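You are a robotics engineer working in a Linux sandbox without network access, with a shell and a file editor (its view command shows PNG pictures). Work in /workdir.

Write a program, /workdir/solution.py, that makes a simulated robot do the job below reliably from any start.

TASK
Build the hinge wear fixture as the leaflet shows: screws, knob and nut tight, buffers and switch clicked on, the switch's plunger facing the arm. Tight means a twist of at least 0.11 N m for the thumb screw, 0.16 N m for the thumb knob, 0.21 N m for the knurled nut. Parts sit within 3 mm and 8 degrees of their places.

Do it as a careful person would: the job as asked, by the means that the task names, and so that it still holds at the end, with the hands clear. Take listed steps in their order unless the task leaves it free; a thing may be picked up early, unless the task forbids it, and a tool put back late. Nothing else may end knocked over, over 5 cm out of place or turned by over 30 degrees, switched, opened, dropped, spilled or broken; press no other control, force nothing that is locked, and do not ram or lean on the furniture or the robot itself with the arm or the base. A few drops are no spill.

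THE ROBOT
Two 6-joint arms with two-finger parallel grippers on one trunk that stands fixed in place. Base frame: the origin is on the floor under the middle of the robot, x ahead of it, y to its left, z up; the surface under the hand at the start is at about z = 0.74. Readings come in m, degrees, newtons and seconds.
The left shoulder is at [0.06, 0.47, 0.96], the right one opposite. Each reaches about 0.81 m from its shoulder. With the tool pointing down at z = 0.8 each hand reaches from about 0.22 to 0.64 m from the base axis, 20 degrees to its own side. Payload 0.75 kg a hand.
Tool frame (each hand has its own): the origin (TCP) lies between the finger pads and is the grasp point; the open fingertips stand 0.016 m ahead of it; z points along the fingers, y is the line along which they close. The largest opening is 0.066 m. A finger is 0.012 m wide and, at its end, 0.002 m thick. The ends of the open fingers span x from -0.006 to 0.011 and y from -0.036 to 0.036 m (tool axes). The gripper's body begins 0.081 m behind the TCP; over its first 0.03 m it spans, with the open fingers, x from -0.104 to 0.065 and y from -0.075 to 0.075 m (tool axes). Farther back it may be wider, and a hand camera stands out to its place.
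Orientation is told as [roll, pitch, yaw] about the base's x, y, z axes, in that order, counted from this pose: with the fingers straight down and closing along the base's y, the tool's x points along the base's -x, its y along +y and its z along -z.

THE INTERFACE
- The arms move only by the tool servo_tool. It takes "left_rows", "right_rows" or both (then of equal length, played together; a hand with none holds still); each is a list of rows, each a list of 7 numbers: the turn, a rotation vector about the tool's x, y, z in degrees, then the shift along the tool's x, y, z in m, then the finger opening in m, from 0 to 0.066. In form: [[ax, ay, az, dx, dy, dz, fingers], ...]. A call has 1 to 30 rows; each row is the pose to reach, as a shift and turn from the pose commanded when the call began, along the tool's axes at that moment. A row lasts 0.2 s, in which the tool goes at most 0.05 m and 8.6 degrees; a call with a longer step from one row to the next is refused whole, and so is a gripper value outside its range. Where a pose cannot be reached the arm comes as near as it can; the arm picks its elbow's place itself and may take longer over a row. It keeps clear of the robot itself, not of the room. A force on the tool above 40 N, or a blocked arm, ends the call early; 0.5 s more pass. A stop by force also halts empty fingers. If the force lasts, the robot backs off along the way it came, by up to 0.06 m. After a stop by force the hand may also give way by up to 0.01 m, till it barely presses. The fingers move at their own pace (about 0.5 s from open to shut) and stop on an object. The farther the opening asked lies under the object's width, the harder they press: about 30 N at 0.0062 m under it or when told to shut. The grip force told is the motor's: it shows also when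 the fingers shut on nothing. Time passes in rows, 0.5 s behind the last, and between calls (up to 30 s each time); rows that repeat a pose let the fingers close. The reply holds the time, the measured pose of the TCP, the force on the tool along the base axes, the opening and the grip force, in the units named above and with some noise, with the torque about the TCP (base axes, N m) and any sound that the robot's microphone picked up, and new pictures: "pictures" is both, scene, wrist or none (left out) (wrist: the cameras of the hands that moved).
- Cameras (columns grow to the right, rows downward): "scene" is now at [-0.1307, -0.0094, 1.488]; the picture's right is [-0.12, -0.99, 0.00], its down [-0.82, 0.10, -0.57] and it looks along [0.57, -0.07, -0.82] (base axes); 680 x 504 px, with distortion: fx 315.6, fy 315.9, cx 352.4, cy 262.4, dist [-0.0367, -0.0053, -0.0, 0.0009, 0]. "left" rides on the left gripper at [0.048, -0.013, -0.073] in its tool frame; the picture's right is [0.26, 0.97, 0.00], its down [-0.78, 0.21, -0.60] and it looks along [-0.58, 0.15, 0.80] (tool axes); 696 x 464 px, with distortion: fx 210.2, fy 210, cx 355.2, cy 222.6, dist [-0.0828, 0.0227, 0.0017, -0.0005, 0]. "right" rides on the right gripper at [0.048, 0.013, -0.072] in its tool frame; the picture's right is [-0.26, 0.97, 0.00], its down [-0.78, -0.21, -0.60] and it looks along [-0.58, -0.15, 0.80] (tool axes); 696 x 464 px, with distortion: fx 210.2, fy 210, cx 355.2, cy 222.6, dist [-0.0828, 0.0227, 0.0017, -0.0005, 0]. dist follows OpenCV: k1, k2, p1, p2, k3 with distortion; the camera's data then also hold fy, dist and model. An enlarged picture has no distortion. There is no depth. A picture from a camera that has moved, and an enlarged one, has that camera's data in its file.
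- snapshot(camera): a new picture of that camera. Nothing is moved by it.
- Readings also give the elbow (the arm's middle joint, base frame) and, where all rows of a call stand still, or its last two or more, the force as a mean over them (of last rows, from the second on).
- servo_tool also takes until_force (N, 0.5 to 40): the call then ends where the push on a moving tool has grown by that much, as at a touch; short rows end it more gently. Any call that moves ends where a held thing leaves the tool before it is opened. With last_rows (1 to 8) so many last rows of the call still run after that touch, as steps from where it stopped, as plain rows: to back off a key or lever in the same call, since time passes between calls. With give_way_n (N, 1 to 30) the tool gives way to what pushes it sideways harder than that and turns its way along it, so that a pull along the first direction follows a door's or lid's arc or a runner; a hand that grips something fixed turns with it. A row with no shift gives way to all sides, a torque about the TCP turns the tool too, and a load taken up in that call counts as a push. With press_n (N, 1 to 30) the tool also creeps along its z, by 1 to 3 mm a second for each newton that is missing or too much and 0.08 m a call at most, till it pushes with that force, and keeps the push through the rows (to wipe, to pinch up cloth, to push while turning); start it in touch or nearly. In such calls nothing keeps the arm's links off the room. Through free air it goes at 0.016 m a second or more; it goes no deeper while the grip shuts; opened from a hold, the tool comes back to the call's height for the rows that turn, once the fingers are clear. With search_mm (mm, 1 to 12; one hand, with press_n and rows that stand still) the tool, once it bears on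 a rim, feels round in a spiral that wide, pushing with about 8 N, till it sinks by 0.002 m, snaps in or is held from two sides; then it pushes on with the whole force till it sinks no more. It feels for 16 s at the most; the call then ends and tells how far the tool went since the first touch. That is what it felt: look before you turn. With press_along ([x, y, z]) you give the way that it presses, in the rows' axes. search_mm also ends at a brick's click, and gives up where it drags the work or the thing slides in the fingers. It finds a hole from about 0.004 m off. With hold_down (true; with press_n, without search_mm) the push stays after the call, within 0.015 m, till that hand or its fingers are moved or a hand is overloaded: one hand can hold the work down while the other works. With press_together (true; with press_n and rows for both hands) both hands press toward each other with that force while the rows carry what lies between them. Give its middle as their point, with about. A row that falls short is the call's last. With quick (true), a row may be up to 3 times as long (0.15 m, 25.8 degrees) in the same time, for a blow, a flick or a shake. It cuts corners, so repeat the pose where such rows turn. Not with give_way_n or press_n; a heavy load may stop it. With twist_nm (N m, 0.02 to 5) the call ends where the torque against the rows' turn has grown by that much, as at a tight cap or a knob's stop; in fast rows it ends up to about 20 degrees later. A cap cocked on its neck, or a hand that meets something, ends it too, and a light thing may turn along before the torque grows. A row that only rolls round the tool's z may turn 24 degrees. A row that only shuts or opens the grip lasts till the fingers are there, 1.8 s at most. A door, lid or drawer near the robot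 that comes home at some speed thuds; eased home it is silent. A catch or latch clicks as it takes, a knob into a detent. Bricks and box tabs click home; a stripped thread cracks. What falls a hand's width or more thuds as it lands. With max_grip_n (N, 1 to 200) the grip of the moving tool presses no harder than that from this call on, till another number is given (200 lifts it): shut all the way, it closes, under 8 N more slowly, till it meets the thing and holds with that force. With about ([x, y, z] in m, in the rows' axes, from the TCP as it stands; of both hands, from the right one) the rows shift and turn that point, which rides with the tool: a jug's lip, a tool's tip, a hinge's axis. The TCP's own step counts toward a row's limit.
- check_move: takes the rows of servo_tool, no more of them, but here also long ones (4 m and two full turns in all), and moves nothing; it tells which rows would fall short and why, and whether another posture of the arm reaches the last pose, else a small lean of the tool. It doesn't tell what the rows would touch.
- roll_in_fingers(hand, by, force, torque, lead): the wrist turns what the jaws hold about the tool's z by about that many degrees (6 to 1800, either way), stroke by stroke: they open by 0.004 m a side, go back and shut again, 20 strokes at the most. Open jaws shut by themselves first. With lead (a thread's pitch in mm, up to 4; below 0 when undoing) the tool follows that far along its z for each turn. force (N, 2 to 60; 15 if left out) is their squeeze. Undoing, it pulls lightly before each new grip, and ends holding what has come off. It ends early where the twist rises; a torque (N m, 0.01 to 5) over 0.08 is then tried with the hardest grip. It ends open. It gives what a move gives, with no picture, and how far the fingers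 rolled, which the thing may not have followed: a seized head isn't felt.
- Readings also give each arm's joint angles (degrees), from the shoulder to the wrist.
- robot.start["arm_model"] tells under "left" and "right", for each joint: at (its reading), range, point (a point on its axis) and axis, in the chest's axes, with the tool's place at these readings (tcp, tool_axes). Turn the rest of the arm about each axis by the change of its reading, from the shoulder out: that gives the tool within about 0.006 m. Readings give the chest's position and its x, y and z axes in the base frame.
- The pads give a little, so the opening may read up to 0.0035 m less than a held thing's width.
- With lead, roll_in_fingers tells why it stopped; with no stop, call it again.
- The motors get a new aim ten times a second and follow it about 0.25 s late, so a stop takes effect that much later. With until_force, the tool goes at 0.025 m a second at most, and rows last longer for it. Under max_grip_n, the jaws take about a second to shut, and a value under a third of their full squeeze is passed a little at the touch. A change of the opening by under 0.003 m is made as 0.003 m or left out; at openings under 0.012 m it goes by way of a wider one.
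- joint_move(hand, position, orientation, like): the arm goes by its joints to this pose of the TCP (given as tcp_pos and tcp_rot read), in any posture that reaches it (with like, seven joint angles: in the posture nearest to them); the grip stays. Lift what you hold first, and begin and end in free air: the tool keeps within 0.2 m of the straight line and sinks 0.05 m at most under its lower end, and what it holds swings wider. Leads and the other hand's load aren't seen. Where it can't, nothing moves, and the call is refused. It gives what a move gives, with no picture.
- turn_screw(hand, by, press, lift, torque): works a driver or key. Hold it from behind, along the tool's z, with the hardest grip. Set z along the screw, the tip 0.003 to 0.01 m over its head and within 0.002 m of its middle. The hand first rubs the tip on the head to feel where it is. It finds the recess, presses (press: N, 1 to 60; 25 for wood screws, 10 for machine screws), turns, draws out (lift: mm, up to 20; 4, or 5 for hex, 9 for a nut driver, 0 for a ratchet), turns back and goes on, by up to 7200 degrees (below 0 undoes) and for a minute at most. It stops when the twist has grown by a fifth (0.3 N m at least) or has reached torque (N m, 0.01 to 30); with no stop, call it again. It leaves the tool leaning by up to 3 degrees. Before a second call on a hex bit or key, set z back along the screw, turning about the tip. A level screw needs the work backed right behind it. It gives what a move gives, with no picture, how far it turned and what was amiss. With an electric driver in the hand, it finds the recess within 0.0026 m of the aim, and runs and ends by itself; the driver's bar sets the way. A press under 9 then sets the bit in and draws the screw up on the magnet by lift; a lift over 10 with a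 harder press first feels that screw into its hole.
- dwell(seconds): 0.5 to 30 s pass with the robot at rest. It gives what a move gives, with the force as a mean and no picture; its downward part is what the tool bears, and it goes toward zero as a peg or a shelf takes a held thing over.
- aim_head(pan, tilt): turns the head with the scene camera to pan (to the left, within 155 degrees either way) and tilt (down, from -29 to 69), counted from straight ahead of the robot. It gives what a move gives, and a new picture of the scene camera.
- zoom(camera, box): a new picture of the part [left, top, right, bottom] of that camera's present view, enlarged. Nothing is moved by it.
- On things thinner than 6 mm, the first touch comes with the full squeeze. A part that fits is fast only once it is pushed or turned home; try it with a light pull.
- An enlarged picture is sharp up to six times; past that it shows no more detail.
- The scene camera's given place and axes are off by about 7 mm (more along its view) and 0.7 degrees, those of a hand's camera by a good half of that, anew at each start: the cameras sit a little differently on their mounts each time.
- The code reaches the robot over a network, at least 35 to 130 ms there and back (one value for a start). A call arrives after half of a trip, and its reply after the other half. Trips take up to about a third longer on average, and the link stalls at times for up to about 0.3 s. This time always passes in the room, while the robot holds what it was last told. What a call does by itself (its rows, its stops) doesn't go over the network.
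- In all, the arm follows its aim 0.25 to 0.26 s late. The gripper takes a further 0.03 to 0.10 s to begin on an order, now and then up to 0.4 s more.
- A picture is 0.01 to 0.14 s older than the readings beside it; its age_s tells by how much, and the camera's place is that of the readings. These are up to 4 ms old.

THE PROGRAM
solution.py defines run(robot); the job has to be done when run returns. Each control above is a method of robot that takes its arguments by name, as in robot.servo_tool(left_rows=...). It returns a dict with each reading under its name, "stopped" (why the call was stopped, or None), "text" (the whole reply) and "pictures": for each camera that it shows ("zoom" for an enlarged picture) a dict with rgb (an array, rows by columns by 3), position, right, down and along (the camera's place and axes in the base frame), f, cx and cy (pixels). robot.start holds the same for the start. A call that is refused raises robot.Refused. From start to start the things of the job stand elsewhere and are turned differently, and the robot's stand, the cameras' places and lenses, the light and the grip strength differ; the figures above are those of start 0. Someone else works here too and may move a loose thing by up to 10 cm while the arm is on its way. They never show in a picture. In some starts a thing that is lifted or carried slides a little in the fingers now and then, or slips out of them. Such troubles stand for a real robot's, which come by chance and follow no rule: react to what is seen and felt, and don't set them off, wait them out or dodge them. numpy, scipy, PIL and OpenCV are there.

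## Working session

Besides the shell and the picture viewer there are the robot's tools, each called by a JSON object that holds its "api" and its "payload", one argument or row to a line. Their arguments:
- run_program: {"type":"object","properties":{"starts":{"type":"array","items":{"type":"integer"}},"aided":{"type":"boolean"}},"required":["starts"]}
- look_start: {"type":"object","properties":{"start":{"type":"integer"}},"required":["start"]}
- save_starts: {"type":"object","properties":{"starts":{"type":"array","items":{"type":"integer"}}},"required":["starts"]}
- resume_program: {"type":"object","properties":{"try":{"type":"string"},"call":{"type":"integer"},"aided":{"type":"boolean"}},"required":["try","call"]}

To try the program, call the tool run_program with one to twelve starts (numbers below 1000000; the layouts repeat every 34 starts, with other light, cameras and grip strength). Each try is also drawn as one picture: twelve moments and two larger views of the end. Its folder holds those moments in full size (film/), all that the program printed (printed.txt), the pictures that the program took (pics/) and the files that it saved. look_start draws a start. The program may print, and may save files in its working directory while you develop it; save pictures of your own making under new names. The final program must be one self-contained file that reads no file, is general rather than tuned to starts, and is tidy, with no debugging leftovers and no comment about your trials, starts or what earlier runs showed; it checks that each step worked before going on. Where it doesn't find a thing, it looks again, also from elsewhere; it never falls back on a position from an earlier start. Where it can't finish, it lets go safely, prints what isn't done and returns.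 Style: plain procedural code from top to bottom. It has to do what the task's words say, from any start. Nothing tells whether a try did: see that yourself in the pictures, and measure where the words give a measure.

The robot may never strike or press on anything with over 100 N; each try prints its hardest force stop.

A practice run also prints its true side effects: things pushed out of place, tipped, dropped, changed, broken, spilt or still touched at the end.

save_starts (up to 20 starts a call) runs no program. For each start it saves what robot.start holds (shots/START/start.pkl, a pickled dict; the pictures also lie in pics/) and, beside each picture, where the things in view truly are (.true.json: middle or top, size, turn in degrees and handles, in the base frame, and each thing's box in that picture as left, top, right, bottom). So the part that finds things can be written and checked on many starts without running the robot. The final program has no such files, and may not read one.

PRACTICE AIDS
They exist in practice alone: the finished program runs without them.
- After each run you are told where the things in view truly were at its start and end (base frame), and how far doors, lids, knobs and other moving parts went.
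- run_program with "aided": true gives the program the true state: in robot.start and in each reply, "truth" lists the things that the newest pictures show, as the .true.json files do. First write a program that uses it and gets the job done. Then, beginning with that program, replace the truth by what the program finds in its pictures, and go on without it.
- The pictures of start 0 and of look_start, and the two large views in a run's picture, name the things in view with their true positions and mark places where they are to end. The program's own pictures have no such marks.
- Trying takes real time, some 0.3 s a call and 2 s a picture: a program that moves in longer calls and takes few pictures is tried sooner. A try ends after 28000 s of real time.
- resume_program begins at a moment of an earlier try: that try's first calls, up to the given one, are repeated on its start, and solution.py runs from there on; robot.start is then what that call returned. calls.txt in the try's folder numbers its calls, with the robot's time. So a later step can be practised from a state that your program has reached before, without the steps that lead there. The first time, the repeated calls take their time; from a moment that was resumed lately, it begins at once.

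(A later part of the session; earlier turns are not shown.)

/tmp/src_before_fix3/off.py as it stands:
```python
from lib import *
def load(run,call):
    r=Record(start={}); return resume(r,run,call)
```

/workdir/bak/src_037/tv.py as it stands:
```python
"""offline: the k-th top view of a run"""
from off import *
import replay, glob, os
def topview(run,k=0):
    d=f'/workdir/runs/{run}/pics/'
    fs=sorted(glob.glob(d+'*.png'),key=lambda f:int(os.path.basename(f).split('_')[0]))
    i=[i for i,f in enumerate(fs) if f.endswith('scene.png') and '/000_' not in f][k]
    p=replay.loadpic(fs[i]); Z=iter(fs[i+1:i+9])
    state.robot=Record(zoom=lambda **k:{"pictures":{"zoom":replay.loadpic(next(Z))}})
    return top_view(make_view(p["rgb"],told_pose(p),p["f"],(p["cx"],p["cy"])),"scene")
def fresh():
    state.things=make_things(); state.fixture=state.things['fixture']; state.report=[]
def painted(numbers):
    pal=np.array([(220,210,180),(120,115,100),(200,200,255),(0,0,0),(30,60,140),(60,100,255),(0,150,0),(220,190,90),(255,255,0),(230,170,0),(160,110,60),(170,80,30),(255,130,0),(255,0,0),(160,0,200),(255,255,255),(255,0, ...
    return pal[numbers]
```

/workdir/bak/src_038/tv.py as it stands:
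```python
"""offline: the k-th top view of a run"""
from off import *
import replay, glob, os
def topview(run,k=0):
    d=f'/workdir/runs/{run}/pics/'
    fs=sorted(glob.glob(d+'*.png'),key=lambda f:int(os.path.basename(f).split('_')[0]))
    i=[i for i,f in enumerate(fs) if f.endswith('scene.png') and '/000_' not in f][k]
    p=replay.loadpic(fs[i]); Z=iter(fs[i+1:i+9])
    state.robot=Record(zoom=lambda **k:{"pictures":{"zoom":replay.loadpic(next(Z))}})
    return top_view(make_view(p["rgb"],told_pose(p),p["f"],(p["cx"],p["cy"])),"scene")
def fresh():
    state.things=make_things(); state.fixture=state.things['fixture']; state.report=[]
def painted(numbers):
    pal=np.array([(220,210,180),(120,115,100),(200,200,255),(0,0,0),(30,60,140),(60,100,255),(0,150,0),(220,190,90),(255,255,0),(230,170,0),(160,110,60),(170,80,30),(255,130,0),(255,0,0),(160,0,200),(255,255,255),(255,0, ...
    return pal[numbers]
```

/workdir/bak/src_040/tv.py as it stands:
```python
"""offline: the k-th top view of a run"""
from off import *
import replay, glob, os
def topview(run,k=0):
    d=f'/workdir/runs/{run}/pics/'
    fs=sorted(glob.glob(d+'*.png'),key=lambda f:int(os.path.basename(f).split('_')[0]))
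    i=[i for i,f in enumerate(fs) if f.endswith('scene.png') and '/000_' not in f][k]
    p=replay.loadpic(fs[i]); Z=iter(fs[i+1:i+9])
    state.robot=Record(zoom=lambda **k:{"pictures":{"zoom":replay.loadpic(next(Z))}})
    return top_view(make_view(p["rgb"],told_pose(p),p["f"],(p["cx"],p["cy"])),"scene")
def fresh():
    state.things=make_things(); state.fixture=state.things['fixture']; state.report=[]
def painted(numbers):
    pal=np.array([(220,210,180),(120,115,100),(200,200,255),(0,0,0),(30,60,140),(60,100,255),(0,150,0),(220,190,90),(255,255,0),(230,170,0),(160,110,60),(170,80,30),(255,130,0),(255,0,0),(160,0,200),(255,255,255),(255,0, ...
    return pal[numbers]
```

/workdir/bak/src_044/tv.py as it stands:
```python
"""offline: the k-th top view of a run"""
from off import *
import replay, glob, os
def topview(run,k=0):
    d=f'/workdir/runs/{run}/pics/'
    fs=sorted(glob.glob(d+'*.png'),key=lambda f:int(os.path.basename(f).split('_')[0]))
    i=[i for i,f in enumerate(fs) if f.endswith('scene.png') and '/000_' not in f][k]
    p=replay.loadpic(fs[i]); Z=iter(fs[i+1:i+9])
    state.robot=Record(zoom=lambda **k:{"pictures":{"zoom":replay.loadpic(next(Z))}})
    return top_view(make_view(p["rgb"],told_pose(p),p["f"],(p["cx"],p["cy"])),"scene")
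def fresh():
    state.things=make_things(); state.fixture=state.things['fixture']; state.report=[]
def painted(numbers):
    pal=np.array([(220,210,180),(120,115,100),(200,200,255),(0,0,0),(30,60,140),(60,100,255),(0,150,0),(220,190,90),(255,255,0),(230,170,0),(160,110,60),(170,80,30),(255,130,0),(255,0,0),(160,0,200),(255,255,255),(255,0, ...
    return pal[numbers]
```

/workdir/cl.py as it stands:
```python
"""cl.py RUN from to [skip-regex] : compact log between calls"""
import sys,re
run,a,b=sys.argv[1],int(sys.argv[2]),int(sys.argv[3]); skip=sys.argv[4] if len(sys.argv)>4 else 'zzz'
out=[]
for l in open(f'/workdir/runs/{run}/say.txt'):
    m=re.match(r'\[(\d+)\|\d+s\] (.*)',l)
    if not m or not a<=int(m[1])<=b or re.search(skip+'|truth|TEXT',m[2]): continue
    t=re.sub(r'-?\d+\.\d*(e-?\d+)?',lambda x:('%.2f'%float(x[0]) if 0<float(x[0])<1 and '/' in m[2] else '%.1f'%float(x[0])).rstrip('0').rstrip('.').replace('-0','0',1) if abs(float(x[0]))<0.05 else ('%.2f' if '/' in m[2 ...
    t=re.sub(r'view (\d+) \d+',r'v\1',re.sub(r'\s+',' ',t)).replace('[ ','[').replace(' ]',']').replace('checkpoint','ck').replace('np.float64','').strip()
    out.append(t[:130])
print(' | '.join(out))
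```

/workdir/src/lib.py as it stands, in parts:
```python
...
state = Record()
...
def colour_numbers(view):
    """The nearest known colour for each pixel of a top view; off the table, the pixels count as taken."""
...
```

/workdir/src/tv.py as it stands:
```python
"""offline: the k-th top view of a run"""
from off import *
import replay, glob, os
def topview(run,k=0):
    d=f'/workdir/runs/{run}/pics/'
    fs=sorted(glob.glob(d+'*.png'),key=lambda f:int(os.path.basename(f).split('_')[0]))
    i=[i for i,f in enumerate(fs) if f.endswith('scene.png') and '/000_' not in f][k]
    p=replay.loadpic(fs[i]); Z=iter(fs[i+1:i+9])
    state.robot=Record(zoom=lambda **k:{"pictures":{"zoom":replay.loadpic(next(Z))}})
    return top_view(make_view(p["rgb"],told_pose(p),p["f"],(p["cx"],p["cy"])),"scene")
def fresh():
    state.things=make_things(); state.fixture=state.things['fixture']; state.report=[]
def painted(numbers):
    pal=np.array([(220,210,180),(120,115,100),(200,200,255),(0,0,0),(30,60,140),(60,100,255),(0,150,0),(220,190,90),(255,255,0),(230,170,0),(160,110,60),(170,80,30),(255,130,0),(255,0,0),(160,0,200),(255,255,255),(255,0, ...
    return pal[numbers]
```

{"api": "run_program", "payload": {
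  "starts": [20,21,22,23,24,25,26,27,28,29,30,31],
  "aided": false
}}

```text
start 20: the program ran to its end; ended at 1394 s after 724 calls; force stops 0; side effects: none; picture: runs/044_start20/film.png
truly, at the start (base frame, m): hinge fixture middle [0.505, 0.05, 0.775], turned -90.0 degrees; pin bracket middle [0.564, 0.43, 0.782], turned -56.0 degrees; thrust washer middle [0.396, 0.423, 0.758], turned -93.0 degrees; thrust bearing middle [0.38, 0.517, 0.747], turned -99.0 degrees; door arm middle [0.619, 0.21, 0.772], turned -86.0 degrees; flanged bush middle [0.396, 0.099, 0.749], turned -165.0 degrees; spacer sleeve middle [0.382, 0.148, 0.75], turned 5.0 degrees; top washer middle [0.392, 0.363, 0.758], turned -93.0 degrees; black load disc middle [0.443, -0.19, 0.746], turned -159.0 degrees; silver load disc middle [0.537, -0.27, 0.746], turned -122.0 degrees; gold load disc middle [0.621, -0.132, 0.746], turned -80.0 degrees; thumb screw middle [0.285, 0.358, 0.749], turned 169.0 degrees; thumb screw middle [0.285, -0.005, 0.749], turned 92.0 degrees; thumb knob middle [0.386, 0.015, 0.748], turned 58.0 degrees; knurled nut middle [0.311, -0.306, 0.748], turned 35.0 degrees; count switch middle [0.495, -0.391, 0.753], turned 99.0 degrees
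truly, at the end (base frame, m): hinge fixture middle [0.4, 0.046, 0.775], turned -92.0 degrees; pin bracket middle [0.403, 0.142, 0.822], turned -92.0 degrees; thrust washer middle [0.402, 0.12, 0.787], turned -174.0 degrees; thrust bearing middle [0.403, 0.12, 0.796], turned -55.0 degrees; door arm middle [0.577, 0.29, 0.757], turned 32.0 degrees; flanged bush middle [0.317, 0.24, 0.749], turned -28.0 degrees; spacer sleeve middle [0.558, 0.261, 0.75], turned -9.0 degrees; top washer middle [0.39, 0.361, 0.758], turned -94.0 degrees; black load disc middle [0.443, -0.19, 0.746], turned -159.0 degrees; silver load disc middle [0.537, -0.27, 0.746], turned -122.0 degrees; gold load disc middle [0.621, -0.132, 0.746], turned -80.0 degrees; thumb screw middle [0.385, 0.169, 0.787], turned -163.0 degrees; thumb screw middle [0.424, 0.168, 0.787], turned 14.0 degrees; thumb knob middle [0.517, 0.521, 0.748], turned 144.0 degrees; knurled nut middle [0.311, -0.306, 0.748], turned 35.0 degrees; count switch middle [0.495, -0.391, 0.753], turned 99.0 degrees
Setback: the door arm sits badly in the fingers
Setback: stopped in row 15 (left hand): the held thing left the tool; the commanded pose is now the measured one
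Setback: there is no way to take the door arm to its place
Setback: there is no way to take the door arm to its place
Setback: there is no way to take the door arm to its place
Setback: there is no way to take the door arm to its place
Setback: there is no way to take the door arm to its place
Not done: door arm, bush, sleeve, top washer, knob, black disc, silver disc, gold disc, nut, switch, first buffer, second buffer

start 21: the program ran to its end; ended at 1175 s after 545 calls; force stops 0; side effects: hw bracket on the floor; picture: runs/044_start21/film.png
truly, at the start (base frame, m): hinge fixture middle [0.578, -0.046, 0.775], turned -102.0 degrees; pin bracket middle [0.383, 0.003, 0.782], turned 13.0 degrees; thrust washer middle [0.42, 0.345, 0.758], turned -90.0 degrees; thrust bearing middle [0.353, 0.167, 0.747], turned 178.0 degrees; door arm middle [0.403, -0.169, 0.772], turned -73.0 degrees; flanged bush middle [0.56, 0.341, 0.749], turned 23.0 degrees; spacer sleeve middle [0.428, 0.403, 0.75], turned -120.0 degrees; top washer middle [0.42, 0.285, 0.758], turned -90.0 degrees; black load disc middle [0.62, -0.336, 0.746], turned -60.0 degrees; silver load disc middle [0.453, -0.327, 0.746], turned -50.0 degrees; gold load disc middle [0.485, -0.517, 0.746], turned -152.0 degrees; thumb screw middle [0.554, 0.232, 0.749], turned -180.0 degrees; thumb screw middle [0.397, 0.085, 0.749], turned -28.0 degrees; thumb knob middle [0.355, 0.248, 0.748], turned 125.0 degrees; knurled nut middle [0.728, -0.397, 0.748], turned -168.0 degrees; count switch middle [0.474, -0.423, 0.753], turned 29.0 degrees
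truly, at the end (base frame, m): hinge fixture middle [0.414, -0.044, 0.775], turned -93.0 degrees; pin bracket middle [0.434, -0.183, 0.042], turned -69.0 degrees; thrust washer middle [0.42, 0.345, 0.758], turned -90.0 degrees; thrust bearing middle [0.353, 0.167, 0.747], turned 178.0 degrees; door arm middle [0.458, -0.257, 0.772], turned -180.0 degrees; flanged bush middle [0.56, 0.341, 0.749], turned 23.0 degrees; spacer sleeve middle [0.428, 0.403, 0.75], turned -120.0 degrees; top washer middle [0.42, 0.285, 0.758], turned -90.0 degrees; black load disc middle [0.62, -0.336, 0.746], turned -60.0 degrees; silver load disc middle [0.453, -0.327, 0.746], turned -50.0 degrees; gold load disc middle [0.485, -0.517, 0.746], turned -152.0 degrees; thumb screw middle [0.554, 0.232, 0.749], turned -180.0 degrees; thumb screw middle [0.533, 0.284, 0.75], turned 150.0 degrees; thumb knob middle [0.355, 0.248, 0.748], turned 125.0 degrees; knurled nut middle [0.728, -0.397, 0.748], turned -168.0 degrees; count switch middle [0.474, -0.423, 0.753], turned 29.0 degrees
Setback: the gold disc is not where it was
Setback: the gold disc is not where it was
Setback: the bracket is nowhere to be seen
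Setback: the bracket is not in the fingers
Setback: the bracket is not in the fingers
Setback: the bracket is not in the fingers
Setback: the bracket is not in the fingers
Setback: the bracket is not in the fingers
Setback: the bracket is not in the fingers
Not done: bracket, first screw, second screw, thrust washer, bearing, door arm, bush, sleeve, top washer, knob, black disc, silver disc, gold disc, nut, switch, first buffer, second buffer

start 22: the program ran to its end; ended at 2388 s after 1299 calls; force stops 0; side effects: none; picture: runs/044_start22/film.png
truly, at the start (base frame, m): hinge fixture middle [0.505, 0.05, 0.775], turned -90.0 degrees; pin bracket middle [0.551, 0.36, 0.782], turned -101.0 degrees; thrust washer middle [0.387, 0.446, 0.758], turned -91.0 degrees; thrust bearing middle [0.535, 0.508, 0.747], turned -145.0 degrees; door arm middle [0.367, -0.02, 0.772], turned -92.0 degrees; flanged bush middle [0.303, 0.293, 0.749], turned 97.0 degrees; spacer sleeve middle [0.313, 0.248, 0.75], turned -31.0 degrees; top washer middle [0.386, 0.386, 0.758], turned -91.0 degrees; black load disc middle [0.566, -0.272, 0.746], turned 1.0 degrees; silver load disc middle [0.456, -0.151, 0.746], turned -84.0 degrees; gold load disc middle [0.442, -0.28, 0.746], turned -92.0 degrees; thumb screw middle [0.37, 0.183, 0.749], turned 39.0 degrees; thumb screw middle [0.304, 0.039, 0.749], turned 83.0 degrees; thumb knob middle [0.506, 0.266, 0.748], turned -93.0 degrees; knurled nut middle [0.629, -0.057, 0.748], turned 135.0 degrees; count switch middle [0.566, -0.434, 0.753], turned 33.0 degrees
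truly, at the end (base frame, m): hinge fixture middle [0.399, 0.043, 0.775], turned -92.0 degrees; pin bracket middle [0.403, 0.139, 0.822], turned -93.0 degrees; thrust washer middle [0.402, 0.117, 0.787], turned -106.0 degrees; thrust bearing middle [0.402, 0.118, 0.796], turned -72.0 degrees; door arm middle [0.399, 0.033, 0.836], turned -93.0 degrees; flanged bush middle [0.403, 0.117, 0.814], turned 130.0 degrees; spacer sleeve middle [0.403, 0.117, 0.833], turned -50.0 degrees; top washer middle [0.403, 0.118, 0.845], turned -130.0 degrees; black load disc middle [0.395, -0.042, 0.821], turned 72.0 degrees; silver load disc middle [0.395, -0.042, 0.833], turned 2.0 degrees; gold load disc middle [0.395, -0.042, 0.845], turned -123.0 degrees; thumb screw middle [0.385, 0.166, 0.787], turned -24.0 degrees; thumb screw middle [0.424, 0.165, 0.787], turned -23.0 degrees; thumb knob middle [0.402, 0.117, 0.856], turned 91.0 degrees; knurled nut middle [0.395, -0.042, 0.859], turned 61.0 degrees; count switch middle [0.445, 0.021, 0.8], turned -92.0 degrees
Setback: stopped in row 6 (left hand): the held thing left the tool; the commanded pose is now the measured one

start 23: the program ran to its end; ended at 1767 s after 1027 calls; force stops 0; side effects: none; picture: runs/044_start23/film.png
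truly, at the start (base frame, m): hinge fixture middle [0.505, 0.15, 0.775], turned -90.0 degrees; pin bracket middle [0.634, 0.275, 0.782], turned -79.0 degrees; thrust washer middle [0.4, 0.596, 0.758], turned -83.0 degrees; thrust bearing middle [0.309, 0.601, 0.747], turned 23.0 degrees; door arm middle [0.353, 0.048, 0.772], turned -82.0 degrees; flanged bush middle [0.665, 0.467, 0.749], turned 159.0 degrees; spacer sleeve middle [0.343, 0.524, 0.75], turned 74.0 degrees; top washer middle [0.407, 0.536, 0.758], turned -83.0 degrees; black load disc middle [0.547, -0.172, 0.746], turned -62.0 degrees; silver load disc middle [0.636, 0.1, 0.746], turned 28.0 degrees; gold load disc middle [0.421, -0.113, 0.746], turned -18.0 degrees; thumb screw middle [0.296, 0.463, 0.749], turned 108.0 degrees; thumb screw middle [0.551, 0.468, 0.749], turned 57.0 degrees; thumb knob middle [0.331, 0.301, 0.748], turned 168.0 degrees; knurled nut middle [0.45, -0.226, 0.748], turned -153.0 degrees; count switch middle [0.498, -0.382, 0.753], turned 171.0 degrees
truly, at the end (base frame, m): hinge fixture middle [0.503, 0.151, 0.775], turned -89.0 degrees; pin bracket middle [0.502, 0.248, 0.822], turned -90.0 degrees; thrust washer middle [0.503, 0.225, 0.787], turned -98.0 degrees; thrust bearing middle [0.502, 0.225, 0.796], turned 83.0 degrees; door arm middle [0.504, 0.142, 0.836], turned -89.0 degrees; flanged bush middle [0.503, 0.226, 0.814], turned 71.0 degrees; spacer sleeve middle [0.503, 0.226, 0.833], turned 32.0 degrees; top washer middle [0.503, 0.225, 0.845], turned -66.0 degrees; black load disc middle [0.505, 0.068, 0.821], turned 14.0 degrees; silver load disc middle [0.636, 0.1, 0.746], turned 28.0 degrees; gold load disc middle [0.421, -0.113, 0.746],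 turned -18.0 degrees; thumb screw middle [0.482, 0.273, 0.787], turned -150.0 degrees; thumb screw middle [0.522, 0.274, 0.787], turned 44.0 degrees; thumb knob middle [0.503, 0.226, 0.856], turned -169.0 degrees; knurled nut middle [0.45, -0.226, 0.748], turned -153.0 degrees; count switch middle [0.498, -0.382, 0.753], turned 171.0 degrees
Setback: the bearing is not where it was
Setback: there is no way to take the silver disc to its place
Setback: there is no way to take the silver disc to its place
Setback: there is no way to take the silver disc to its place
Setback: there is no way to take the silver disc to its place
Setback: there is no way to take the silver disc to its place
Setback: there is no way to take the silver disc to its place
Setback: there is no way to take the silver disc to its place
Not done: silver disc, gold disc, nut, switch, first buffer, second buffer

start 24: the program ran to its end; ended at 2695 s after 1494 calls; force stops 0; side effects: none; picture: runs/044_start24/film.png
truly, at the start (base frame, m): hinge fixture middle [0.505, 0.15, 0.775], turned -90.0 degrees; pin bracket middle [0.508, 0.528, 0.782], turned -15.0 degrees; thrust washer middle [0.37, 0.545, 0.758], turned -90.0 degrees; thrust bearing middle [0.51, 0.443, 0.747], turned -18.0 degrees; door arm middle [0.349, 0.142, 0.772], turned -84.0 degrees; flanged bush middle [0.417, 0.508, 0.757], turned -168.0 degrees; spacer sleeve middle [0.557, 0.41, 0.75], turned 48.0 degrees; top washer middle [0.37, 0.485, 0.758], turned -90.0 degrees; black load disc middle [0.525, -0.063, 0.746], turned -95.0 degrees; silver load disc middle [0.596, -0.259, 0.746], turned 67.0 degrees; gold load disc middle [0.39, -0.128, 0.746], turned -74.0 degrees; thumb screw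 middle [0.32, 0.552, 0.749], turned 48.0 degrees; thumb screw middle [0.279, 0.146, 0.749], turned -156.0 degrees; thumb knob middle [0.331, 0.622, 0.748], turned 92.0 degrees; knurled nut middle [0.646, -0.095, 0.748], turned 119.0 degrees; count switch middle [0.319, -0.077, 0.753], turned 77.0 degrees
truly, at the end (base frame, m): hinge fixture middle [0.399, 0.111, 0.775], turned -91.0 degrees; pin bracket middle [0.4, 0.208, 0.822], turned -91.0 degrees; thrust washer middle [0.4, 0.186, 0.787], turned -78.0 degrees; door arm middle [0.399, 0.103, 0.836], turned -92.0 degrees; flanged bush middle [0.401, 0.187, 0.814], turned 156.0 degrees; top washer middle [0.401, 0.186, 0.845], turned 179.0 degrees; black load disc middle [0.397, 0.028, 0.821], turned 99.0 degrees; silver load disc middle [0.397, 0.028, 0.833], turned 170.0 degrees; gold load disc middle [0.397, 0.028, 0.845], turned 43.0 degrees; thumb screw middle [0.421, 0.234, 0.787], turned 51.0 degrees; thumb screw middle [0.381, 0.235, 0.787], turned -39.0 degrees; thumb knob middle [0.4, 0.186, 0.856], turned -73.0 degrees; knurled nut middle [0.397, 0.028, 0.859], turned 57.0 degrees; count switch middle [0.446, 0.09, 0.8], turned -91.0 degrees; stop buffer middle [0.447, -0.018, 0.807], turned -159.0 degrees; stop buffer middle [0.347, -0.016, 0.807], turned -62.0 degrees
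Setback: the nut does not go on

start 25: the program ran to its end; ended at 2706 s after 1468 calls; force stops 0; side effects: none; picture: runs/044_start25/film.png
truly, at the start (base frame, m): hinge fixture middle [0.554, 0.138, 0.775], turned -106.0 degrees; pin bracket middle [0.578, 0.555, 0.782], turned 5.0 degrees; thrust washer middle [0.397, 0.526, 0.758], turned -89.0 degrees; thrust bearing middle [0.35, 0.227, 0.747], turned -81.0 degrees; door arm middle [0.385, 0.074, 0.772], turned -97.0 degrees; flanged bush middle [0.707, 0.413, 0.749], turned 54.0 degrees; spacer sleeve middle [0.641, 0.388, 0.75], turned -57.0 degrees; top washer middle [0.398, 0.466, 0.758], turned -89.0 degrees; black load disc middle [0.396, -0.226, 0.746], turned -157.0 degrees; silver load disc middle [0.462, -0.087, 0.746], turned -112.0 degrees; gold load disc middle [0.481, -0.161, 0.746], turned -59.0 degrees; thumb screw middle [0.283, 0.516, 0.749], turned -165.0 degrees; thumb screw middle [0.32, 0.047, 0.749], turned -62.0 degrees; thumb knob middle [0.562, 0.342, 0.748], turned 102.0 degrees; knurled nut middle [0.684, -0.263, 0.748], turned -38.0 degrees; count switch middle [0.49, -0.243, 0.753], turned -161.0 degrees
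truly, at the end (base frame, m): hinge fixture middle [0.461, 0.125, 0.775], turned -97.0 degrees; pin bracket middle [0.473, 0.221, 0.822], turned -97.0 degrees; thrust washer middle [0.471, 0.199, 0.787], turned 136.0 degrees; thrust bearing middle [0.471, 0.2, 0.796], turned -134.0 degrees; door arm middle [0.461, 0.116, 0.836], turned -98.0 degrees; flanged bush middle [0.471, 0.199, 0.814], turned 105.0 degrees; spacer sleeve middle [0.471, 0.199, 0.833], turned 144.0 degrees; top washer middle [0.471, 0.199, 0.845], turned -156.0 degrees; black load disc middle [0.45, 0.042, 0.821], turned -45.0 degrees; silver load disc middle [0.451, 0.041, 0.833], turned 150.0 degrees; gold load disc middle [0.451, 0.041, 0.845], turned 69.0 degrees; thumb screw middle [0.496, 0.245, 0.787], turned 37.0 degrees; thumb screw middle [0.456, 0.25, 0.787], turned -27.0 degrees; thumb knob middle [0.47, 0.2, 0.856], turned 101.0 degrees; knurled nut middle [0.451, 0.041, 0.859], turned -36.0 degrees; count switch middle [0.506, 0.1, 0.8], turned -97.0 degrees
Setback: stopped in row 3 (right hand): the held thing left the tool; the commanded pose is now the measured one

start 26: the program ran to its end; ended at 2562 s after 1385 calls; force stops 0; side effects: none; picture: runs/044_start26/film.png
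truly, at the start (base frame, m): hinge fixture middle [0.558, 0.077, 0.775], turned -104.0 degrees; pin bracket middle [0.64, 0.375, 0.782], turned 107.0 degrees; thrust washer middle [0.37, 0.495, 0.758], turned -90.0 degrees; thrust bearing middle [0.36, 0.607, 0.747], turned 178.0 degrees; door arm middle [0.346, 0.083, 0.772], turned 112.0 degrees; flanged bush middle [0.519, 0.432, 0.749], turned -69.0 degrees; spacer sleeve middle [0.52, 0.315, 0.75], turned 88.0 degrees; top washer middle [0.37, 0.435, 0.758], turned -90.0 degrees; black load disc middle [0.497, -0.216, 0.746], turned 176.0 degrees; silver load disc middle [0.343, -0.21, 0.746], turned -93.0 degrees; gold load disc middle [0.387, -0.082, 0.746], turned -99.0 degrees; thumb screw middle [0.305, 0.505, 0.749], turned 143.0 degrees; thumb screw middle [0.352, 0.263, 0.749], turned -30.0 degrees; thumb knob middle [0.477, 0.529, 0.748], turned -157.0 degrees; knurled nut middle [0.425, -0.158, 0.748], turned 113.0 degrees; count switch middle [0.578, -0.378, 0.753], turned 14.0 degrees
truly, at the end (base frame, m): hinge fixture middle [0.398, 0.039, 0.775], turned -94.0 degrees; pin bracket middle [0.404, 0.135, 0.822], turned -94.0 degrees; thrust washer middle [0.402, 0.114, 0.787], turned 177.0 degrees; thrust bearing middle [0.402, 0.114, 0.796], turned 116.0 degrees; door arm middle [0.397, 0.028, 0.836], turned -94.0 degrees; flanged bush middle [0.403, 0.113, 0.814], turned 82.0 degrees; spacer sleeve middle [0.402, 0.113, 0.833], turned 84.0 degrees; top washer middle [0.402, 0.113, 0.845], turned -78.0 degrees; black load disc middle [0.391, -0.047, 0.821], turned -68.0 degrees; silver load disc middle [0.391, -0.047, 0.833], turned -5.0 degrees; gold load disc middle [0.391, -0.047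, 0.845], turned 77.0 degrees; thumb screw middle [0.386, 0.163, 0.787], turned -168.0 degrees; thumb screw middle [0.426, 0.16, 0.787], turned -20.0 degrees; thumb knob middle [0.402, 0.113, 0.856], turned -135.0 degrees; knurled nut middle [0.391, -0.047, 0.859], turned 113.0 degrees; count switch middle [0.443, 0.016, 0.8], turned -94.0 degrees
Setback: stopped in row 3 (right hand): the held thing left the tool; the commanded pose is now the measured one
Setback: the bracket does not sit on its seat

start 27: the program ran to its end; ended at 2690 s after 1432 calls; force stops 0; side effects: none; picture: runs/044_start27/film.png
truly, at the start (base frame, m): hinge fixture middle [0.554, 0.012, 0.775], turned 93.0 degrees; pin bracket middle [0.568, 0.424, 0.782], turned 0.0 degrees; thrust washer middle [0.37, 0.395, 0.758], turned -90.0 degrees; thrust bearing middle [0.306, 0.327, 0.747], turned 104.0 degrees; door arm middle [0.345, -0.005, 0.772], turned -90.0 degrees; flanged bush middle [0.483, 0.444, 0.749], turned -86.0 degrees; spacer sleeve middle [0.357, -0.143, 0.75], turned 43.0 degrees; top washer middle [0.37, 0.335, 0.758], turned -90.0 degrees; black load disc middle [0.401, -0.542, 0.746], turned -151.0 degrees; silver load disc middle [0.331, -0.292, 0.746], turned 176.0 degrees; gold load disc middle [0.562, -0.403, 0.746], turned -54.0 degrees; thumb screw middle [0.429, 0.463, 0.749], turned 101.0 degrees; thumb screw middle [0.603, 0.234, 0.749], turned -147.0 degrees; thumb knob middle [0.51, 0.246, 0.748], turned 150.0 degrees; knurled nut middle [0.42, 0.115, 0.748], turned 61.0 degrees; count switch middle [0.41, -0.362, 0.753], turned -67.0 degrees
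truly, at the end (base frame, m): hinge fixture middle [0.423, 0.005, 0.775], turned 93.0 degrees; pin bracket middle [0.427, -0.091, 0.822], turned 93.0 degrees; thrust washer middle [0.426, -0.069, 0.787], turned 62.0 degrees; thrust bearing middle [0.426, -0.069, 0.796], turned -179.0 degrees; door arm middle [0.421, 0.017, 0.836], turned 92.0 degrees; flanged bush middle [0.426, -0.069, 0.814], turned -20.0 degrees; spacer sleeve middle [0.426, -0.069, 0.833], turned 160.0 degrees; top washer middle [0.426, -0.069, 0.845], turned 61.0 degrees; black load disc middle [0.418, 0.092, 0.821], turned -163.0 degrees; silver load disc middle [0.418, 0.092, 0.833], turned 117.0 degrees; gold load disc middle [0.418, 0.092, 0.845], turned 107.0 degrees; thumb screw middle [0.409, -0.119, 0.787], turned 98.0 degrees; thumb screw middle [0.449, -0.117, 0.787], turned -36.0 degrees; thumb knob middle [0.426, -0.069, 0.856], turned -146.0 degrees; knurled nut middle [0.418, 0.092, 0.859], turned -63.0 degrees; count switch middle [0.375, 0.023, 0.8], turned 93.0 degrees
Setback: the door arm is not where it was

start 28: the program ran to its end; ended at 2562 s after 1377 calls; force stops 0; side effects: none; picture: runs/044_start28/film.png
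truly, at the start (base frame, m): hinge fixture middle [0.505, 0.05, 0.775], turned -90.0 degrees; pin bracket middle [0.574, 0.297, 0.782], turned 176.0 degrees; thrust washer middle [0.37, 0.445, 0.758], turned -90.0 degrees; thrust bearing middle [0.568, 0.434, 0.747], turned 177.0 degrees; door arm middle [0.345, 0.035, 0.772], turned 72.0 degrees; flanged bush middle [0.303, 0.277, 0.749], turned -87.0 degrees; spacer sleeve middle [0.58, 0.371, 0.75], turned -22.0 degrees; top washer middle [0.37, 0.385, 0.758], turned -90.0 degrees; black load disc middle [0.317, -0.436, 0.746], turned -69.0 degrees; silver load disc middle [0.441, -0.295, 0.746], turned -173.0 degrees; gold load disc middle [0.553, -0.217, 0.746], turned -88.0 degrees; thumb screw middle [0.403, 0.487, 0.749], turned 52.0 degrees; thumb screw middle [0.482, 0.265, 0.749], turned 43.0 degrees; thumb knob middle [0.358, 0.188, 0.748], turned 7.0 degrees; knurled nut middle [0.544, -0.439, 0.748], turned -118.0 degrees; count switch middle [0.516, -0.16, 0.753], turned 178.0 degrees
truly, at the end (base frame, m): hinge fixture middle [0.398, 0.042, 0.775], turned -93.0 degrees; pin bracket middle [0.404, 0.139, 0.822], turned -93.0 degrees; thrust washer middle [0.402, 0.116, 0.787], turned -98.0 degrees; door arm middle [0.398, 0.033, 0.836], turned -94.0 degrees; flanged bush middle [0.403, 0.117, 0.814], turned -116.0 degrees; spacer sleeve middle [0.403, 0.117, 0.833], turned -5.0 degrees; top washer middle [0.403, 0.117, 0.845], turned -107.0 degrees; black load disc middle [0.393, -0.041, 0.821], turned -13.0 degrees; silver load disc middle [0.393, -0.041, 0.833], turned -147.0 degrees; gold load disc middle [0.393, -0.041, 0.845], turned -138.0 degrees; thumb screw middle [0.385, 0.166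, 0.787], turned 15.0 degrees; thumb screw middle [0.425, 0.164, 0.787], turned 8.0 degrees; thumb knob middle [0.402, 0.117, 0.856], turned 65.0 degrees; knurled nut middle [0.393, -0.042, 0.859], turned 145.0 degrees; count switch middle [0.444, 0.02, 0.8], turned -93.0 degrees; stop buffer middle [0.441, -0.088, 0.807], turned -124.0 degrees
Setback: stopped in row 4 (left hand): the held thing left the tool; the commanded pose is now the measured one
Setback: the switch is not where it was

start 29: the program ran to its end; ended at 2512 s after 1365 calls; force stops 0; side effects: none; picture: runs/044_start29/film.png
truly, at the start (base frame, m): hinge fixture middle [0.59, 0.149, 0.775], turned -91.0 degrees; pin bracket middle [0.587, 0.388, 0.782], turned 67.0 degrees; thrust washer middle [0.366, 0.571, 0.758], turned -94.0 degrees; thrust bearing middle [0.464, 0.289, 0.747], turned 107.0 degrees; door arm middle [0.336, 0.221, 0.772], turned -86.0 degrees; flanged bush middle [0.424, 0.223, 0.749], turned -79.0 degrees; spacer sleeve middle [0.495, 0.468, 0.75], turned 78.0 degrees; top washer middle [0.362, 0.511, 0.758], turned -94.0 degrees; black load disc middle [0.331, -0.227, 0.746], turned 110.0 degrees; silver load disc middle [0.374, 0.033, 0.746], turned 172.0 degrees; gold load disc middle [0.43, -0.081, 0.746], turned 84.0 degrees; thumb screw middle [0.445, 0.381, 0.749], turned 131.0 degrees; thumb screw middle [0.339, 0.066, 0.749], turned -133.0 degrees; thumb knob middle [0.569, 0.523, 0.748], turned 107.0 degrees; knurled nut middle [0.395, -0.33, 0.748], turned 15.0 degrees; count switch middle [0.504, -0.204, 0.753], turned 75.0 degrees
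truly, at the end (base frame, m): hinge fixture middle [0.406, 0.107, 0.775], turned -90.0 degrees; pin bracket middle [0.406, 0.204, 0.822], turned -90.0 degrees; thrust washer middle [0.406, 0.181, 0.787], turned -137.0 degrees; thrust bearing middle [0.406, 0.182, 0.796], turned 78.0 degrees; door arm middle [0.406, 0.098, 0.836], turned -91.0 degrees; flanged bush middle [0.406, 0.182, 0.814], turned 22.0 degrees; spacer sleeve middle [0.406, 0.182, 0.833], turned 135.0 degrees; top washer middle [0.406, 0.182, 0.845], turned -130.0 degrees; black load disc middle [0.405, 0.023, 0.821], turned -133.0 degrees; silver load disc middle [0.405, 0.023, 0.833], turned 104.0 degrees; gold load disc middle [0.405, 0.023, 0.845], turned 129.0 degrees; thumb screw middle [0.386, 0.23, 0.787], turned 35.0 degrees; thumb screw middle [0.426, 0.23, 0.787], turned 50.0 degrees; thumb knob middle [0.406, 0.182, 0.856], turned 19.0 degrees; knurled nut middle [0.405, 0.023, 0.859], turned 118.0 degrees; count switch middle [0.452, 0.087, 0.8], turned -90.0 degrees

start 30: the program ran to its end; ended at 2803 s after 1538 calls; force stops 1, the hardest at 40 N; side effects: none; picture: runs/044_start30/film.png
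truly, at the start (base frame, m): hinge fixture middle [0.505, 0.05, 0.775], turned -90.0 degrees; pin bracket middle [0.539, 0.285, 0.782], turned -81.0 degrees; thrust washer middle [0.32, 0.442, 0.758], turned -92.0 degrees; thrust bearing middle [0.68, 0.37, 0.747], turned 45.0 degrees; door arm middle [0.323, 0.0, 0.772], turned -97.0 degrees; flanged bush middle [0.319, 0.531, 0.749], turned 88.0 degrees; spacer sleeve middle [0.307, 0.173, 0.75], turned -53.0 degrees; top washer middle [0.318, 0.382, 0.758], turned -92.0 degrees; black load disc middle [0.745, -0.289, 0.746], turned -124.0 degrees; silver load disc middle [0.558, -0.191, 0.746], turned -58.0 degrees; gold load disc middle [0.557, -0.325, 0.746], turned 41.0 degrees; thumb screw middle [0.469, 0.329, 0.749], turned -45.0 degrees; thumb screw middle [0.36, 0.412, 0.758], turned 82.0 degrees; thumb knob middle [0.505, 0.387, 0.748], turned 164.0 degrees; knurled nut middle [0.308, -0.345, 0.748], turned 141.0 degrees; count switch middle [0.399, -0.181, 0.753], turned 137.0 degrees
truly, at the end (base frame, m): hinge fixture middle [0.403, 0.04, 0.775], turned -92.0 degrees; pin bracket middle [0.406, 0.137, 0.822], turned -93.0 degrees; thrust washer middle [0.405, 0.115, 0.787], turned -143.0 degrees; thrust bearing middle [0.405, 0.115, 0.796], turned -143.0 degrees; door arm middle [0.402, 0.029, 0.836], turned -93.0 degrees; flanged bush middle [0.406, 0.114, 0.814], turned 20.0 degrees; spacer sleeve middle [0.406, 0.115, 0.833], turned -86.0 degrees; top washer middle [0.406, 0.115, 0.845], turned -66.0 degrees; black load disc middle [0.399, -0.046, 0.821], turned 22.0 degrees; silver load disc middle [0.398, -0.046, 0.833], turned -2.0 degrees; gold load disc middle [0.399, -0.047, 0.845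], turned -68.0 degrees; thumb screw middle [0.427, 0.162, 0.787], turned 30.0 degrees; thumb screw middle [0.387, 0.163, 0.787], turned 11.0 degrees; thumb knob middle [0.405, 0.115, 0.856], turned -178.0 degrees; knurled nut middle [0.399, -0.046, 0.859], turned 10.0 degrees; count switch middle [0.449, 0.018, 0.8], turned -92.0 degrees
Setback: the bearing does not go on
Setback: stopped in row 4 (right hand): the force on the tool passed its limit at 40 N (the readings are from after the stop); the commanded pose is now the measured one

start 31: the program ran to its end; ended at 2568 s after 1372 calls; force stops 0; side effects: none; picture: runs/044_start31/film.png
truly, at the start (base frame, m): hinge fixture middle [0.578, 0.111, 0.775], turned 87.0 degrees; pin bracket middle [0.575, 0.417, 0.782], turned 67.0 degrees; thrust washer middle [0.37, 0.495, 0.758], turned -90.0 degrees; thrust bearing middle [0.513, 0.517, 0.747], turned -144.0 degrees; door arm middle [0.313, 0.201, 0.772], turned 90.0 degrees; flanged bush middle [0.649, 0.302, 0.749], turned 163.0 degrees; spacer sleeve middle [0.459, 0.574, 0.75], turned -180.0 degrees; top washer middle [0.37, 0.435, 0.758], turned -90.0 degrees; black load disc middle [0.417, 0.06, 0.746], turned 167.0 degrees; silver load disc middle [0.381, -0.358, 0.746], turned -34.0 degrees; gold load disc middle [0.603, -0.343, 0.746], turned 158.0 degrees; thumb screw middle [0.49, 0.456, 0.749], turned -79.0 degrees; thumb screw middle [0.388, 0.158, 0.749], turned 92.0 degrees; thumb knob middle [0.306, 0.457, 0.748], turned -74.0 degrees; knurled nut middle [0.451, -0.141, 0.748], turned 83.0 degrees; count switch middle [0.417, -0.21, 0.753], turned 106.0 degrees
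truly, at the end (base frame, m): hinge fixture middle [0.405, 0.066, 0.775], turned 91.0 degrees; pin bracket middle [0.407, -0.031, 0.822], turned 91.0 degrees; thrust washer middle [0.407, -0.009, 0.787], turned -41.0 degrees; thrust bearing middle [0.406, -0.009, 0.796], turned -97.0 degrees; door arm middle [0.405, 0.076, 0.836], turned 91.0 degrees; flanged bush middle [0.407, -0.009, 0.814], turned 170.0 degrees; spacer sleeve middle [0.407, -0.009, 0.833], turned -27.0 degrees; top washer middle [0.407, -0.01, 0.845], turned -39.0 degrees; black load disc middle [0.404, 0.152, 0.821], turned -88.0 degrees; silver load disc middle [0.403, 0.151, 0.833], turned -77.0 degrees; gold load disc middle [0.403, 0.151, 0.845], turned 111.0 degrees; thumb screw middle [0.428, -0.057, 0.787], turned 176.0 degrees; thumb screw middle [0.388, -0.058, 0.787], turned -71.0 degrees; thumb knob middle [0.407, -0.009, 0.856], turned 91.0 degrees; knurled nut middle [0.403, 0.151, 0.859], turned -78.0 degrees; count switch middle [0.358, 0.084, 0.8], turned 91.0 degrees
```

```bash
cd /workdir; python odd.py 044; python cl.py 044_start21 0 420 'settle|stroke|   at|calibration|fingers' | head -c 5000
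```

```text
044_start20 [230, 176, 176, 39, 34] 
    435 v71 seat fixture 0.58/12 | 671 v95 hold door arm 0.04/308 | 671 SB the door arm sits badly in the fingers | 674 SB stopped in row 15 (left hand): the held  | 688 SB there is no way to take the door arm to  | 697 SB there is no way to take the door arm to  | 706 SB there is no way to take the door arm to  | 715 SB there is no way to take the door arm to  | 724 SB there is no way to take the door arm to 
044_start21 [] 
    74 missing ['bracket'] weak [] odd [('gold disc', 68, | 124 v32 spot gold disc 0.37/126 | 124 SB the gold disc is not where it was | 139 missing ['bracket'] weak [] odd [('gold disc', 90, | 142 v34 spot gold disc 0.43/140 | 142 SB the gold disc is not where it was | 156 missing ['bracket', 'bearing'] weak [] odd [('gold | 209 missing ['bracket', 'bearing'] weak [] odd [('gold | 219 missing ['bracket', 'bearing'] weak [('fixture', n | 229 missing ['bracket', 'bearing'] weak [] odd [('gold | 239 missing ['bracket', 'bearing'] weak [] odd [('gold | 249 missing ['bracket', 'bearing'] weak [] odd [('gold | 262 missing ['bracket'] weak [] odd [('gold disc', 90, | 272 missing ['bracket'] weak [] odd [('gold disc', 90, | 283 missing ['bracket'] weak [] odd [('gold disc', 90, | 295 missing ['bracket'] weak [] odd [('gold disc', 90, | 295 missing ['bracket'] weak [] odd [('gold disc', 90, | 295 missing ['bracket'] weak [] odd [('gold disc', 90, | 295 missing ['bracket'] weak [] odd [('gold disc', 90, | 295 missing ['bracket'] weak [('fixture', np.float64(0 | 295 missing ['bracket'] weak [] odd [('gold disc', 90, | 295 missing ['bracket'] weak [] odd [('gold disc', 90, | 295 missing ['bracket'] weak [] odd [('gold disc', 90, | 295 missing ['bracket'] weak [] odd [('gold disc', 90, | 295 SB the bracket is nowhere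 to be seen | 310 missing ['bracket', 'bearing'] weak [] odd [('gold | 328 v64 spot bracket 0.58/591 | 333 SB the bracket is not in the fingers | 347 missing ['bracket', 'bearing'] weak [] odd [('gold | 361 v70 check bracket 0.58/533 | 376 SB the bracket is not in the fingers | 390 missing ['bracket', 'bearing'] weak [] odd [('gold | 407 v81 check bracket 0.58/662 | 415 SB the bracket is not in the fingers | 429 missing ['bracket', 'bearing'] weak [] odd [('gold | 455 v92 spot bracket 0.58/680 | 458 SB the bracket is not in the fingers | 473 missing ['bracket', 'bearing'] weak [] odd [('gold | 499 SB the bracket is not in the fingers | 513 missing ['bracket', 'bearing'] weak [] odd [('gold | 518 v104 check bracket 0.58/667 | 540 SB the bracket is not in the fingers
044_start22 [228, 175, 158, 39, 40, 66, 62, 32, 30, 95, 40, 32, 29, 113, 56, 51, 48] 
    443 v73 spot second screw 0.59/194 | 650 SB stopped in row 6 (left hand): the held t
044_start23 [102, 159, 307, 41, 55, 35, 66, 36, 38, 90, 38] 
    612 v62 spot bearing 0.00/379 | 612 SB the bearing is not where it was | 967 SB there is no way to take the silver disc  | 982 SB there is no way to take the silver disc  | 991 SB there is no way to take the silver disc  | 1000 SB there is no way to take the silver disc  | 1009 SB there is no way to take the silver disc  | 1018 SB there is no way to take the silver disc  | 1027 SB there is no way to take the silver disc 
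044_start24 [223, 186, 169, 37, 34, 39, 62, 32, 30, 96, 43, 48, 35, 309, 43, 51, 51] 
    283 v62 spot first screw 0.58/207 | 409 v64 check first screw 0.59/189 | 471 v78 spot second screw 0.55/202 | 578 v80 check second screw 0.58/186 | 1169 SB the nut does not go on | 1258 6 goes nut 
044_start25 [272, 142, 178, 39, 34, 42, 154, 31, 30, 91, 43, 42, 36, 140, 82, 52, 54] 
    220 SB stopped in row 3 (right hand): the held  | 414 v68 check first screw 0.60/171 | 469 v81 spot second screw 0.57/199 | 834 4 goes bush
044_start26 [325, 161, 180, 35, 36, 42, 81, 30, 28, 92, 41, 34, 31, 114, 68, 48, 34] 
    164 SB stopped in row 3 (right hand): the held  | 268 SB the bracket does not sit on its seat | 385 v82 spot first screw 0.61/222 | 522 v92 check second screw 0.61/75 | 525 v93 spot second screw 0.60/225 | 666 v95 check second screw 0.60/205
044_start27 [229, 155, 188, 46, 40, 62, 69, 70, 33, 122, 41, 34, 49, 100, 60, 49, 80] 
    663 v92 spot door arm 0.53/445 | 663 SB the door arm is not where it was | 737 v105 hold bush 0.40/288 | 841 slip [0, 4, 0, 0, 0, -1] | 854 2 goes sleeve
044_start28 [222, 144, 208, 49, 45, 62, 67, 47, 34, 97, 38, 34, 33, 119, 73, 50, 50] 
    423 v75 spot second screw 0.59/187 | 680 SB stopped in row 4 (left hand): the held t | 725 2 goes door arm | 1205 v179 spot switch 0.00/274 | 1205 SB the switch is not where it was
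044_start29 [292, 137, 194, 41, 44, 43, 35, 37, 30, 98, 45, 36, 37, 113, 78, 50, 50] 
    1198 slip [0, -4, 0, 0, 0, 4] | 1324 slip [0, 6, 0, 1, 0, 4]
044_start30 [223, 136, 205, 49, 193, 44, 97, 45, 42, 90, 78, 38, 33, 89, 77, 54, 40] 
    359 v60 check first screw 0.58/144 | 748 SB the bearing does not go on | 801 5 goes bearing | 864 v120 hold bush 0.37/265 | 894 slip [0, -6, 0, 0, 0, -1] | 917 2 goes bush | 1139 STOP | 1140 SB stopped in row 4 (right hand): the force | 1197 2 goes black disc 
044_start31 [261, 152, 159, 49, 46, 36, 80, 36, 28, 116, 43, 43, 43, 109, 47, 49, 70] 
    301 v62 spot first screw 0.60/201 | 452 v73 spot second screw 0.54/201 | 572 v75 check second screw 0.55/180 | 1103 slip [0, 2, 1, 1, 1, -4]
scene 1.0 [-0.8 -0.4 -0.6 8.1 -17.0 7.4] | view 23 table; missing ['bracket'] weak [] odd [('gold disc', 68, 17)] | ck prepared 74 | goal [0 0 -90.0 410.0 -50.0 0] 0 now [0 0 -102.1 580.9 -50.2 0] 408.0 | route door arm right [545.0 -260.0 0] tilt 0 0 grip [90.0 0 8.0] costs [0 0 10.7] | v24 spot door arm 0.98/443 | spot [-0.7 1.0 0.5] [0 0 0] at [405.6 -171.1 33.0] 0 | v25 spot door arm 0.97/431 | spot [0.4 -0.3 0.4] [0 0 0] at [406.0 -171.4 33.4] 0 | v26 hold door arm 0.96/254 | hold gap 33.7 turn [0 -0.6 -0.1] shift [-0.2 -0.1 -0.5] | v27 hold door arm 0.94/254 | hold gap 33.7 turn [0 -0.2 -0.1] shift [0.1 -0.1 0.2] | touch down [-0.6 -0.5 0.3] | route first screw left [533.0 267.9 9.5] tilt 0 0 grip [0 0 22.0] costs [0 0 11.4] | v28 spot first screw 0.99/163 | spot [0.4 0.5 -0.1] [0 0 0.6] at [400.5 82.6 9.9] 90.0 | v29 spot first screw 0.90/225 | spot [0 0 0.1] [0 0 0.1] at [400.4 82.7 10.0] 90.0 | v30 hold first screw 1.00/77 | hold gap 17.5 turn [0 -0.4 0.2] shift [-2.1 0 -1.5] | v31 hold first screw 1.00/79 | hold gap 17.5 turn [0 0 0] shift [0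 0 -0.1] | touch down [-0.3 0 0.3] | route gold disc right [520.0 -540.0 0] tilt 18.0 50.0 grip [0 0 9.0] costs [0.7 1.7 7.9] | v32 spot gold disc 0.37/126 | SETBACK the gold disc is not where it was | ck setback 124 | view 33 table; missing ['bracket'] weak [] odd [('gold disc', 90, 18)] | goal [0 0 -90.0 410.0 -50.0 0] 0 now [0 0 -102.1 580.9 -50.2 0] 408.0 | route gold disc right [540.0 -560.0 0] tilt 40.0 50.0 grip [0 0 9.0] costs [2.5 1.7 8.1] | v34 spot gold disc 0.43/140 | SETBACK the gold disc is not where it was | ck setback 142 | view 35 table; missing ['bracket', 'bearing'] weak [] odd [('gold disc', 90, 18)] | goal [0 0 -90.0 410.0 -50.0 0] 0 now [0 0 -102.1 580.9 -50.2 0] 408.0 | v36 seat fixture 0.84/436 | fixture [0.1 0.2 0.1] [0.1 0 0] | v37 seat fixture 0.76/217 | base [0.1 -0.2 0.1] strain 0.3 | pull right 0.1 70.2 [131.1 -49.4 54.0] [0 -0.7 2.2] [-145.2 -13.2 0] | v38 seat fixture 1.00/199 | fixture [-0.1 -0.4 -0.8] [-0.1 0 -0.2] | v39 seat fixture 0.90/345 | base [0.1 0.2 0.2] strain 0.3 | pull left 30.1 -75.3 [-103.8 -20.4 57.1] [-0.1 0.1 2.4] [-193.1 -1.8 0] | pulled right [-0.2 -1.3 -0.7] [-8.0 0 0] [-7.0, -5.4, -2.7] | pulled left [3.2 0.3 -0.2] [-8.0 0 -10.0] [4.1, -2.3, 6.0] | pulled right [1.0 1.0 -1.1] [-8.0 0 0] [14.4, 5.1, -8.2] | pulled left [4.7 3.7 0] [-8.4 0 -10.0] [6.4, 0.1, 7.0] | pulled right [-1.3 3.0 -1.3] [-8.0 0 0] [20.0, 9.9, -6.1] | pulled left [7.5 5.9 0.3] [-10.5 -1.1 -10.0] [23.2, -9.3, 7.6] | pulled right [-3.6 4.6 -1.1] [-8.0 -0.4 0] [16.9, 8.6, -5.2] | pulled left [8.9 6.2 0.3] [-13.4 -2.5 -10.0] [25.0, -8.8, 7.8] | pulled right [-5.1 5.4 -0.8] [-7.3 -1.2 0] [11.8, 6.0, -5.3] | pulled left [8.0 6.5 0.1] [-15.8 -4.0 -10.0] [26.0, -6.0, 8.8] | pulled right [-5.0 5.3 -0.5] [-6.8 -2.0 0] [11.6, 8.1, -5.4] | pulled left [7.2 5.7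 0.1] [-17.7 -5.0 -10.0] [26.7, -7.8, 7.4] | pulled right [-3.6 5.0 -0.3] [-6.8 -2.6 0] [12.6, 7.0, -4.6] | pulled left [7.2 5.3 0] [-19.7 -5.0 -10.0] [25.1, -6.4, 9.2] | pulled right [-3.0 4.7 0.1] [-6.8 -3.0 0] [12.4, 9.2, -4.7] | pulled left [8.4 5.5 0.2] [-20.0 -5.0 -10.0] [25.0, -4.5, 11.3] | pulled right [-3.3 4.1 0.1] [-6.8 -3.1 0] [12.9, 8.3, -5.0] | pulled left [8.5 6.0 0.3] [-20.0 -5.0 -10.0] [24.3, -5.5, 11.2] | pulled right [-3.0 3.1 0.5] [-6.8 -3.1 0] [13.3, 10.1, -4.8] | pulled left [8.3 6.6 0.3] [-20.0 -5.0 -10.0] [23.1, -4.7, 12.2] | pulled right [-2.4 2.8 0.6] [-6.8 -3.1 0] [10.9, 7.5, -6.0] | pulled left [9.6 6.6 0.4] [-20.0 -5.0 -10.0] [23.3, -4.9, 11.3] | pulled right [-1.9 2.5 1.1] [-6.8 -3.1 0] [11.1, 8.9, -3.5] | pulled left [10.2 7.0 0.3] [-20.0 -5.0 -10.0] [23.6, -3.8, 11.0] | pulled right [-1.4 2.1 0.9] [-6.8 -3.1 0] [13.1, 8.9, -4.8] | pulled left [11.3 7.7 0.2] [-20.0 -5.0 -10.0] [22.5, -2.8, 11.6] | pulled right [-1.7 1.4 0.9] [-6.8 -3.1 0] [12.8, 8.4, -5.5] | pulled left [11.7 8.2 0.2] [-20.0 -5.0 -10.0] [21.7, -1.6, 12.9] | pulled right [-1.4 0.7 0.9] [-6.8 -3.1 0] [8.6, 6.2, -4.0] | pulled left [12.2 8.7 0.3] [-20.0 -5.0 -10.0] [23.1, -3.6, 9.4] | pulled right [-1.3 0.6 0.9] [-6.8 -3.1 0] [5.4, 3.2, 0.6] | pulled left [12.0 8.6 0.2] [-20.0 -5.0 -10.0] [18.7, 3.5, 19.5] | view 40 table; missing ['bracket', 'bearing'] weak [] odd [('gold disc', 90, 18)] | ck pulled 209 | goal [0 0 -90.0 410.0 -50.0 0] 0 now [0 0 -93.8 417.4 -47.3 0] 0.1 | goal [0 0 -90.0 410.0 -50.0 0] 0 now [0 0 -93.8 417.4 -47.3 0] 0.1 | view 41 table; missing ['bracket', 'bearing'] weak [('fixture', (0.8)), ('rack', (0.8)), ('door arm', (0.8)), ('switch', (0.8)), ( | view 42 table; missing ['bracket', 'bearing'] weak [] odd [('gold disc', 90, 18)] | view 43 table; missing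 ['bracket', 'bearing'] weak [] odd [('gold disc', 90, 18)] | view 44 table; missing ['bracket', 'bearing'] weak [] odd [('gold disc', 90, 18)] | view 45 table; missing ['bracket'] weak [] odd [('gold disc', 90, 18), ('bearing', 63, 12)] | view 46 table; missing ['bracket'] weak [] odd [('gold disc', 90, 18), ('bearing', 63, 12
```

```bash
cd /workdir/src; cat > t.py <<'E'
from tv import *
import tv, lib
ims=[]
for k,ck in ((1,74),):
    th=load('044_start21',ck)
    err=state.scene_error; told=lib.told_pose; tv.told_pose=lambda p: err@told(p)
    v=topview('044_start21',k)
    raw=colour_numbers(v)
    c=lambda a:a[150:700,250:1350][...,::-1]
    ims+= [c(v.rgb),c(painted(raw))]
cv2.imwrite('/tmp/m.png',np.vstack(ims))
E
python t.py
```

```text
(no output)
```

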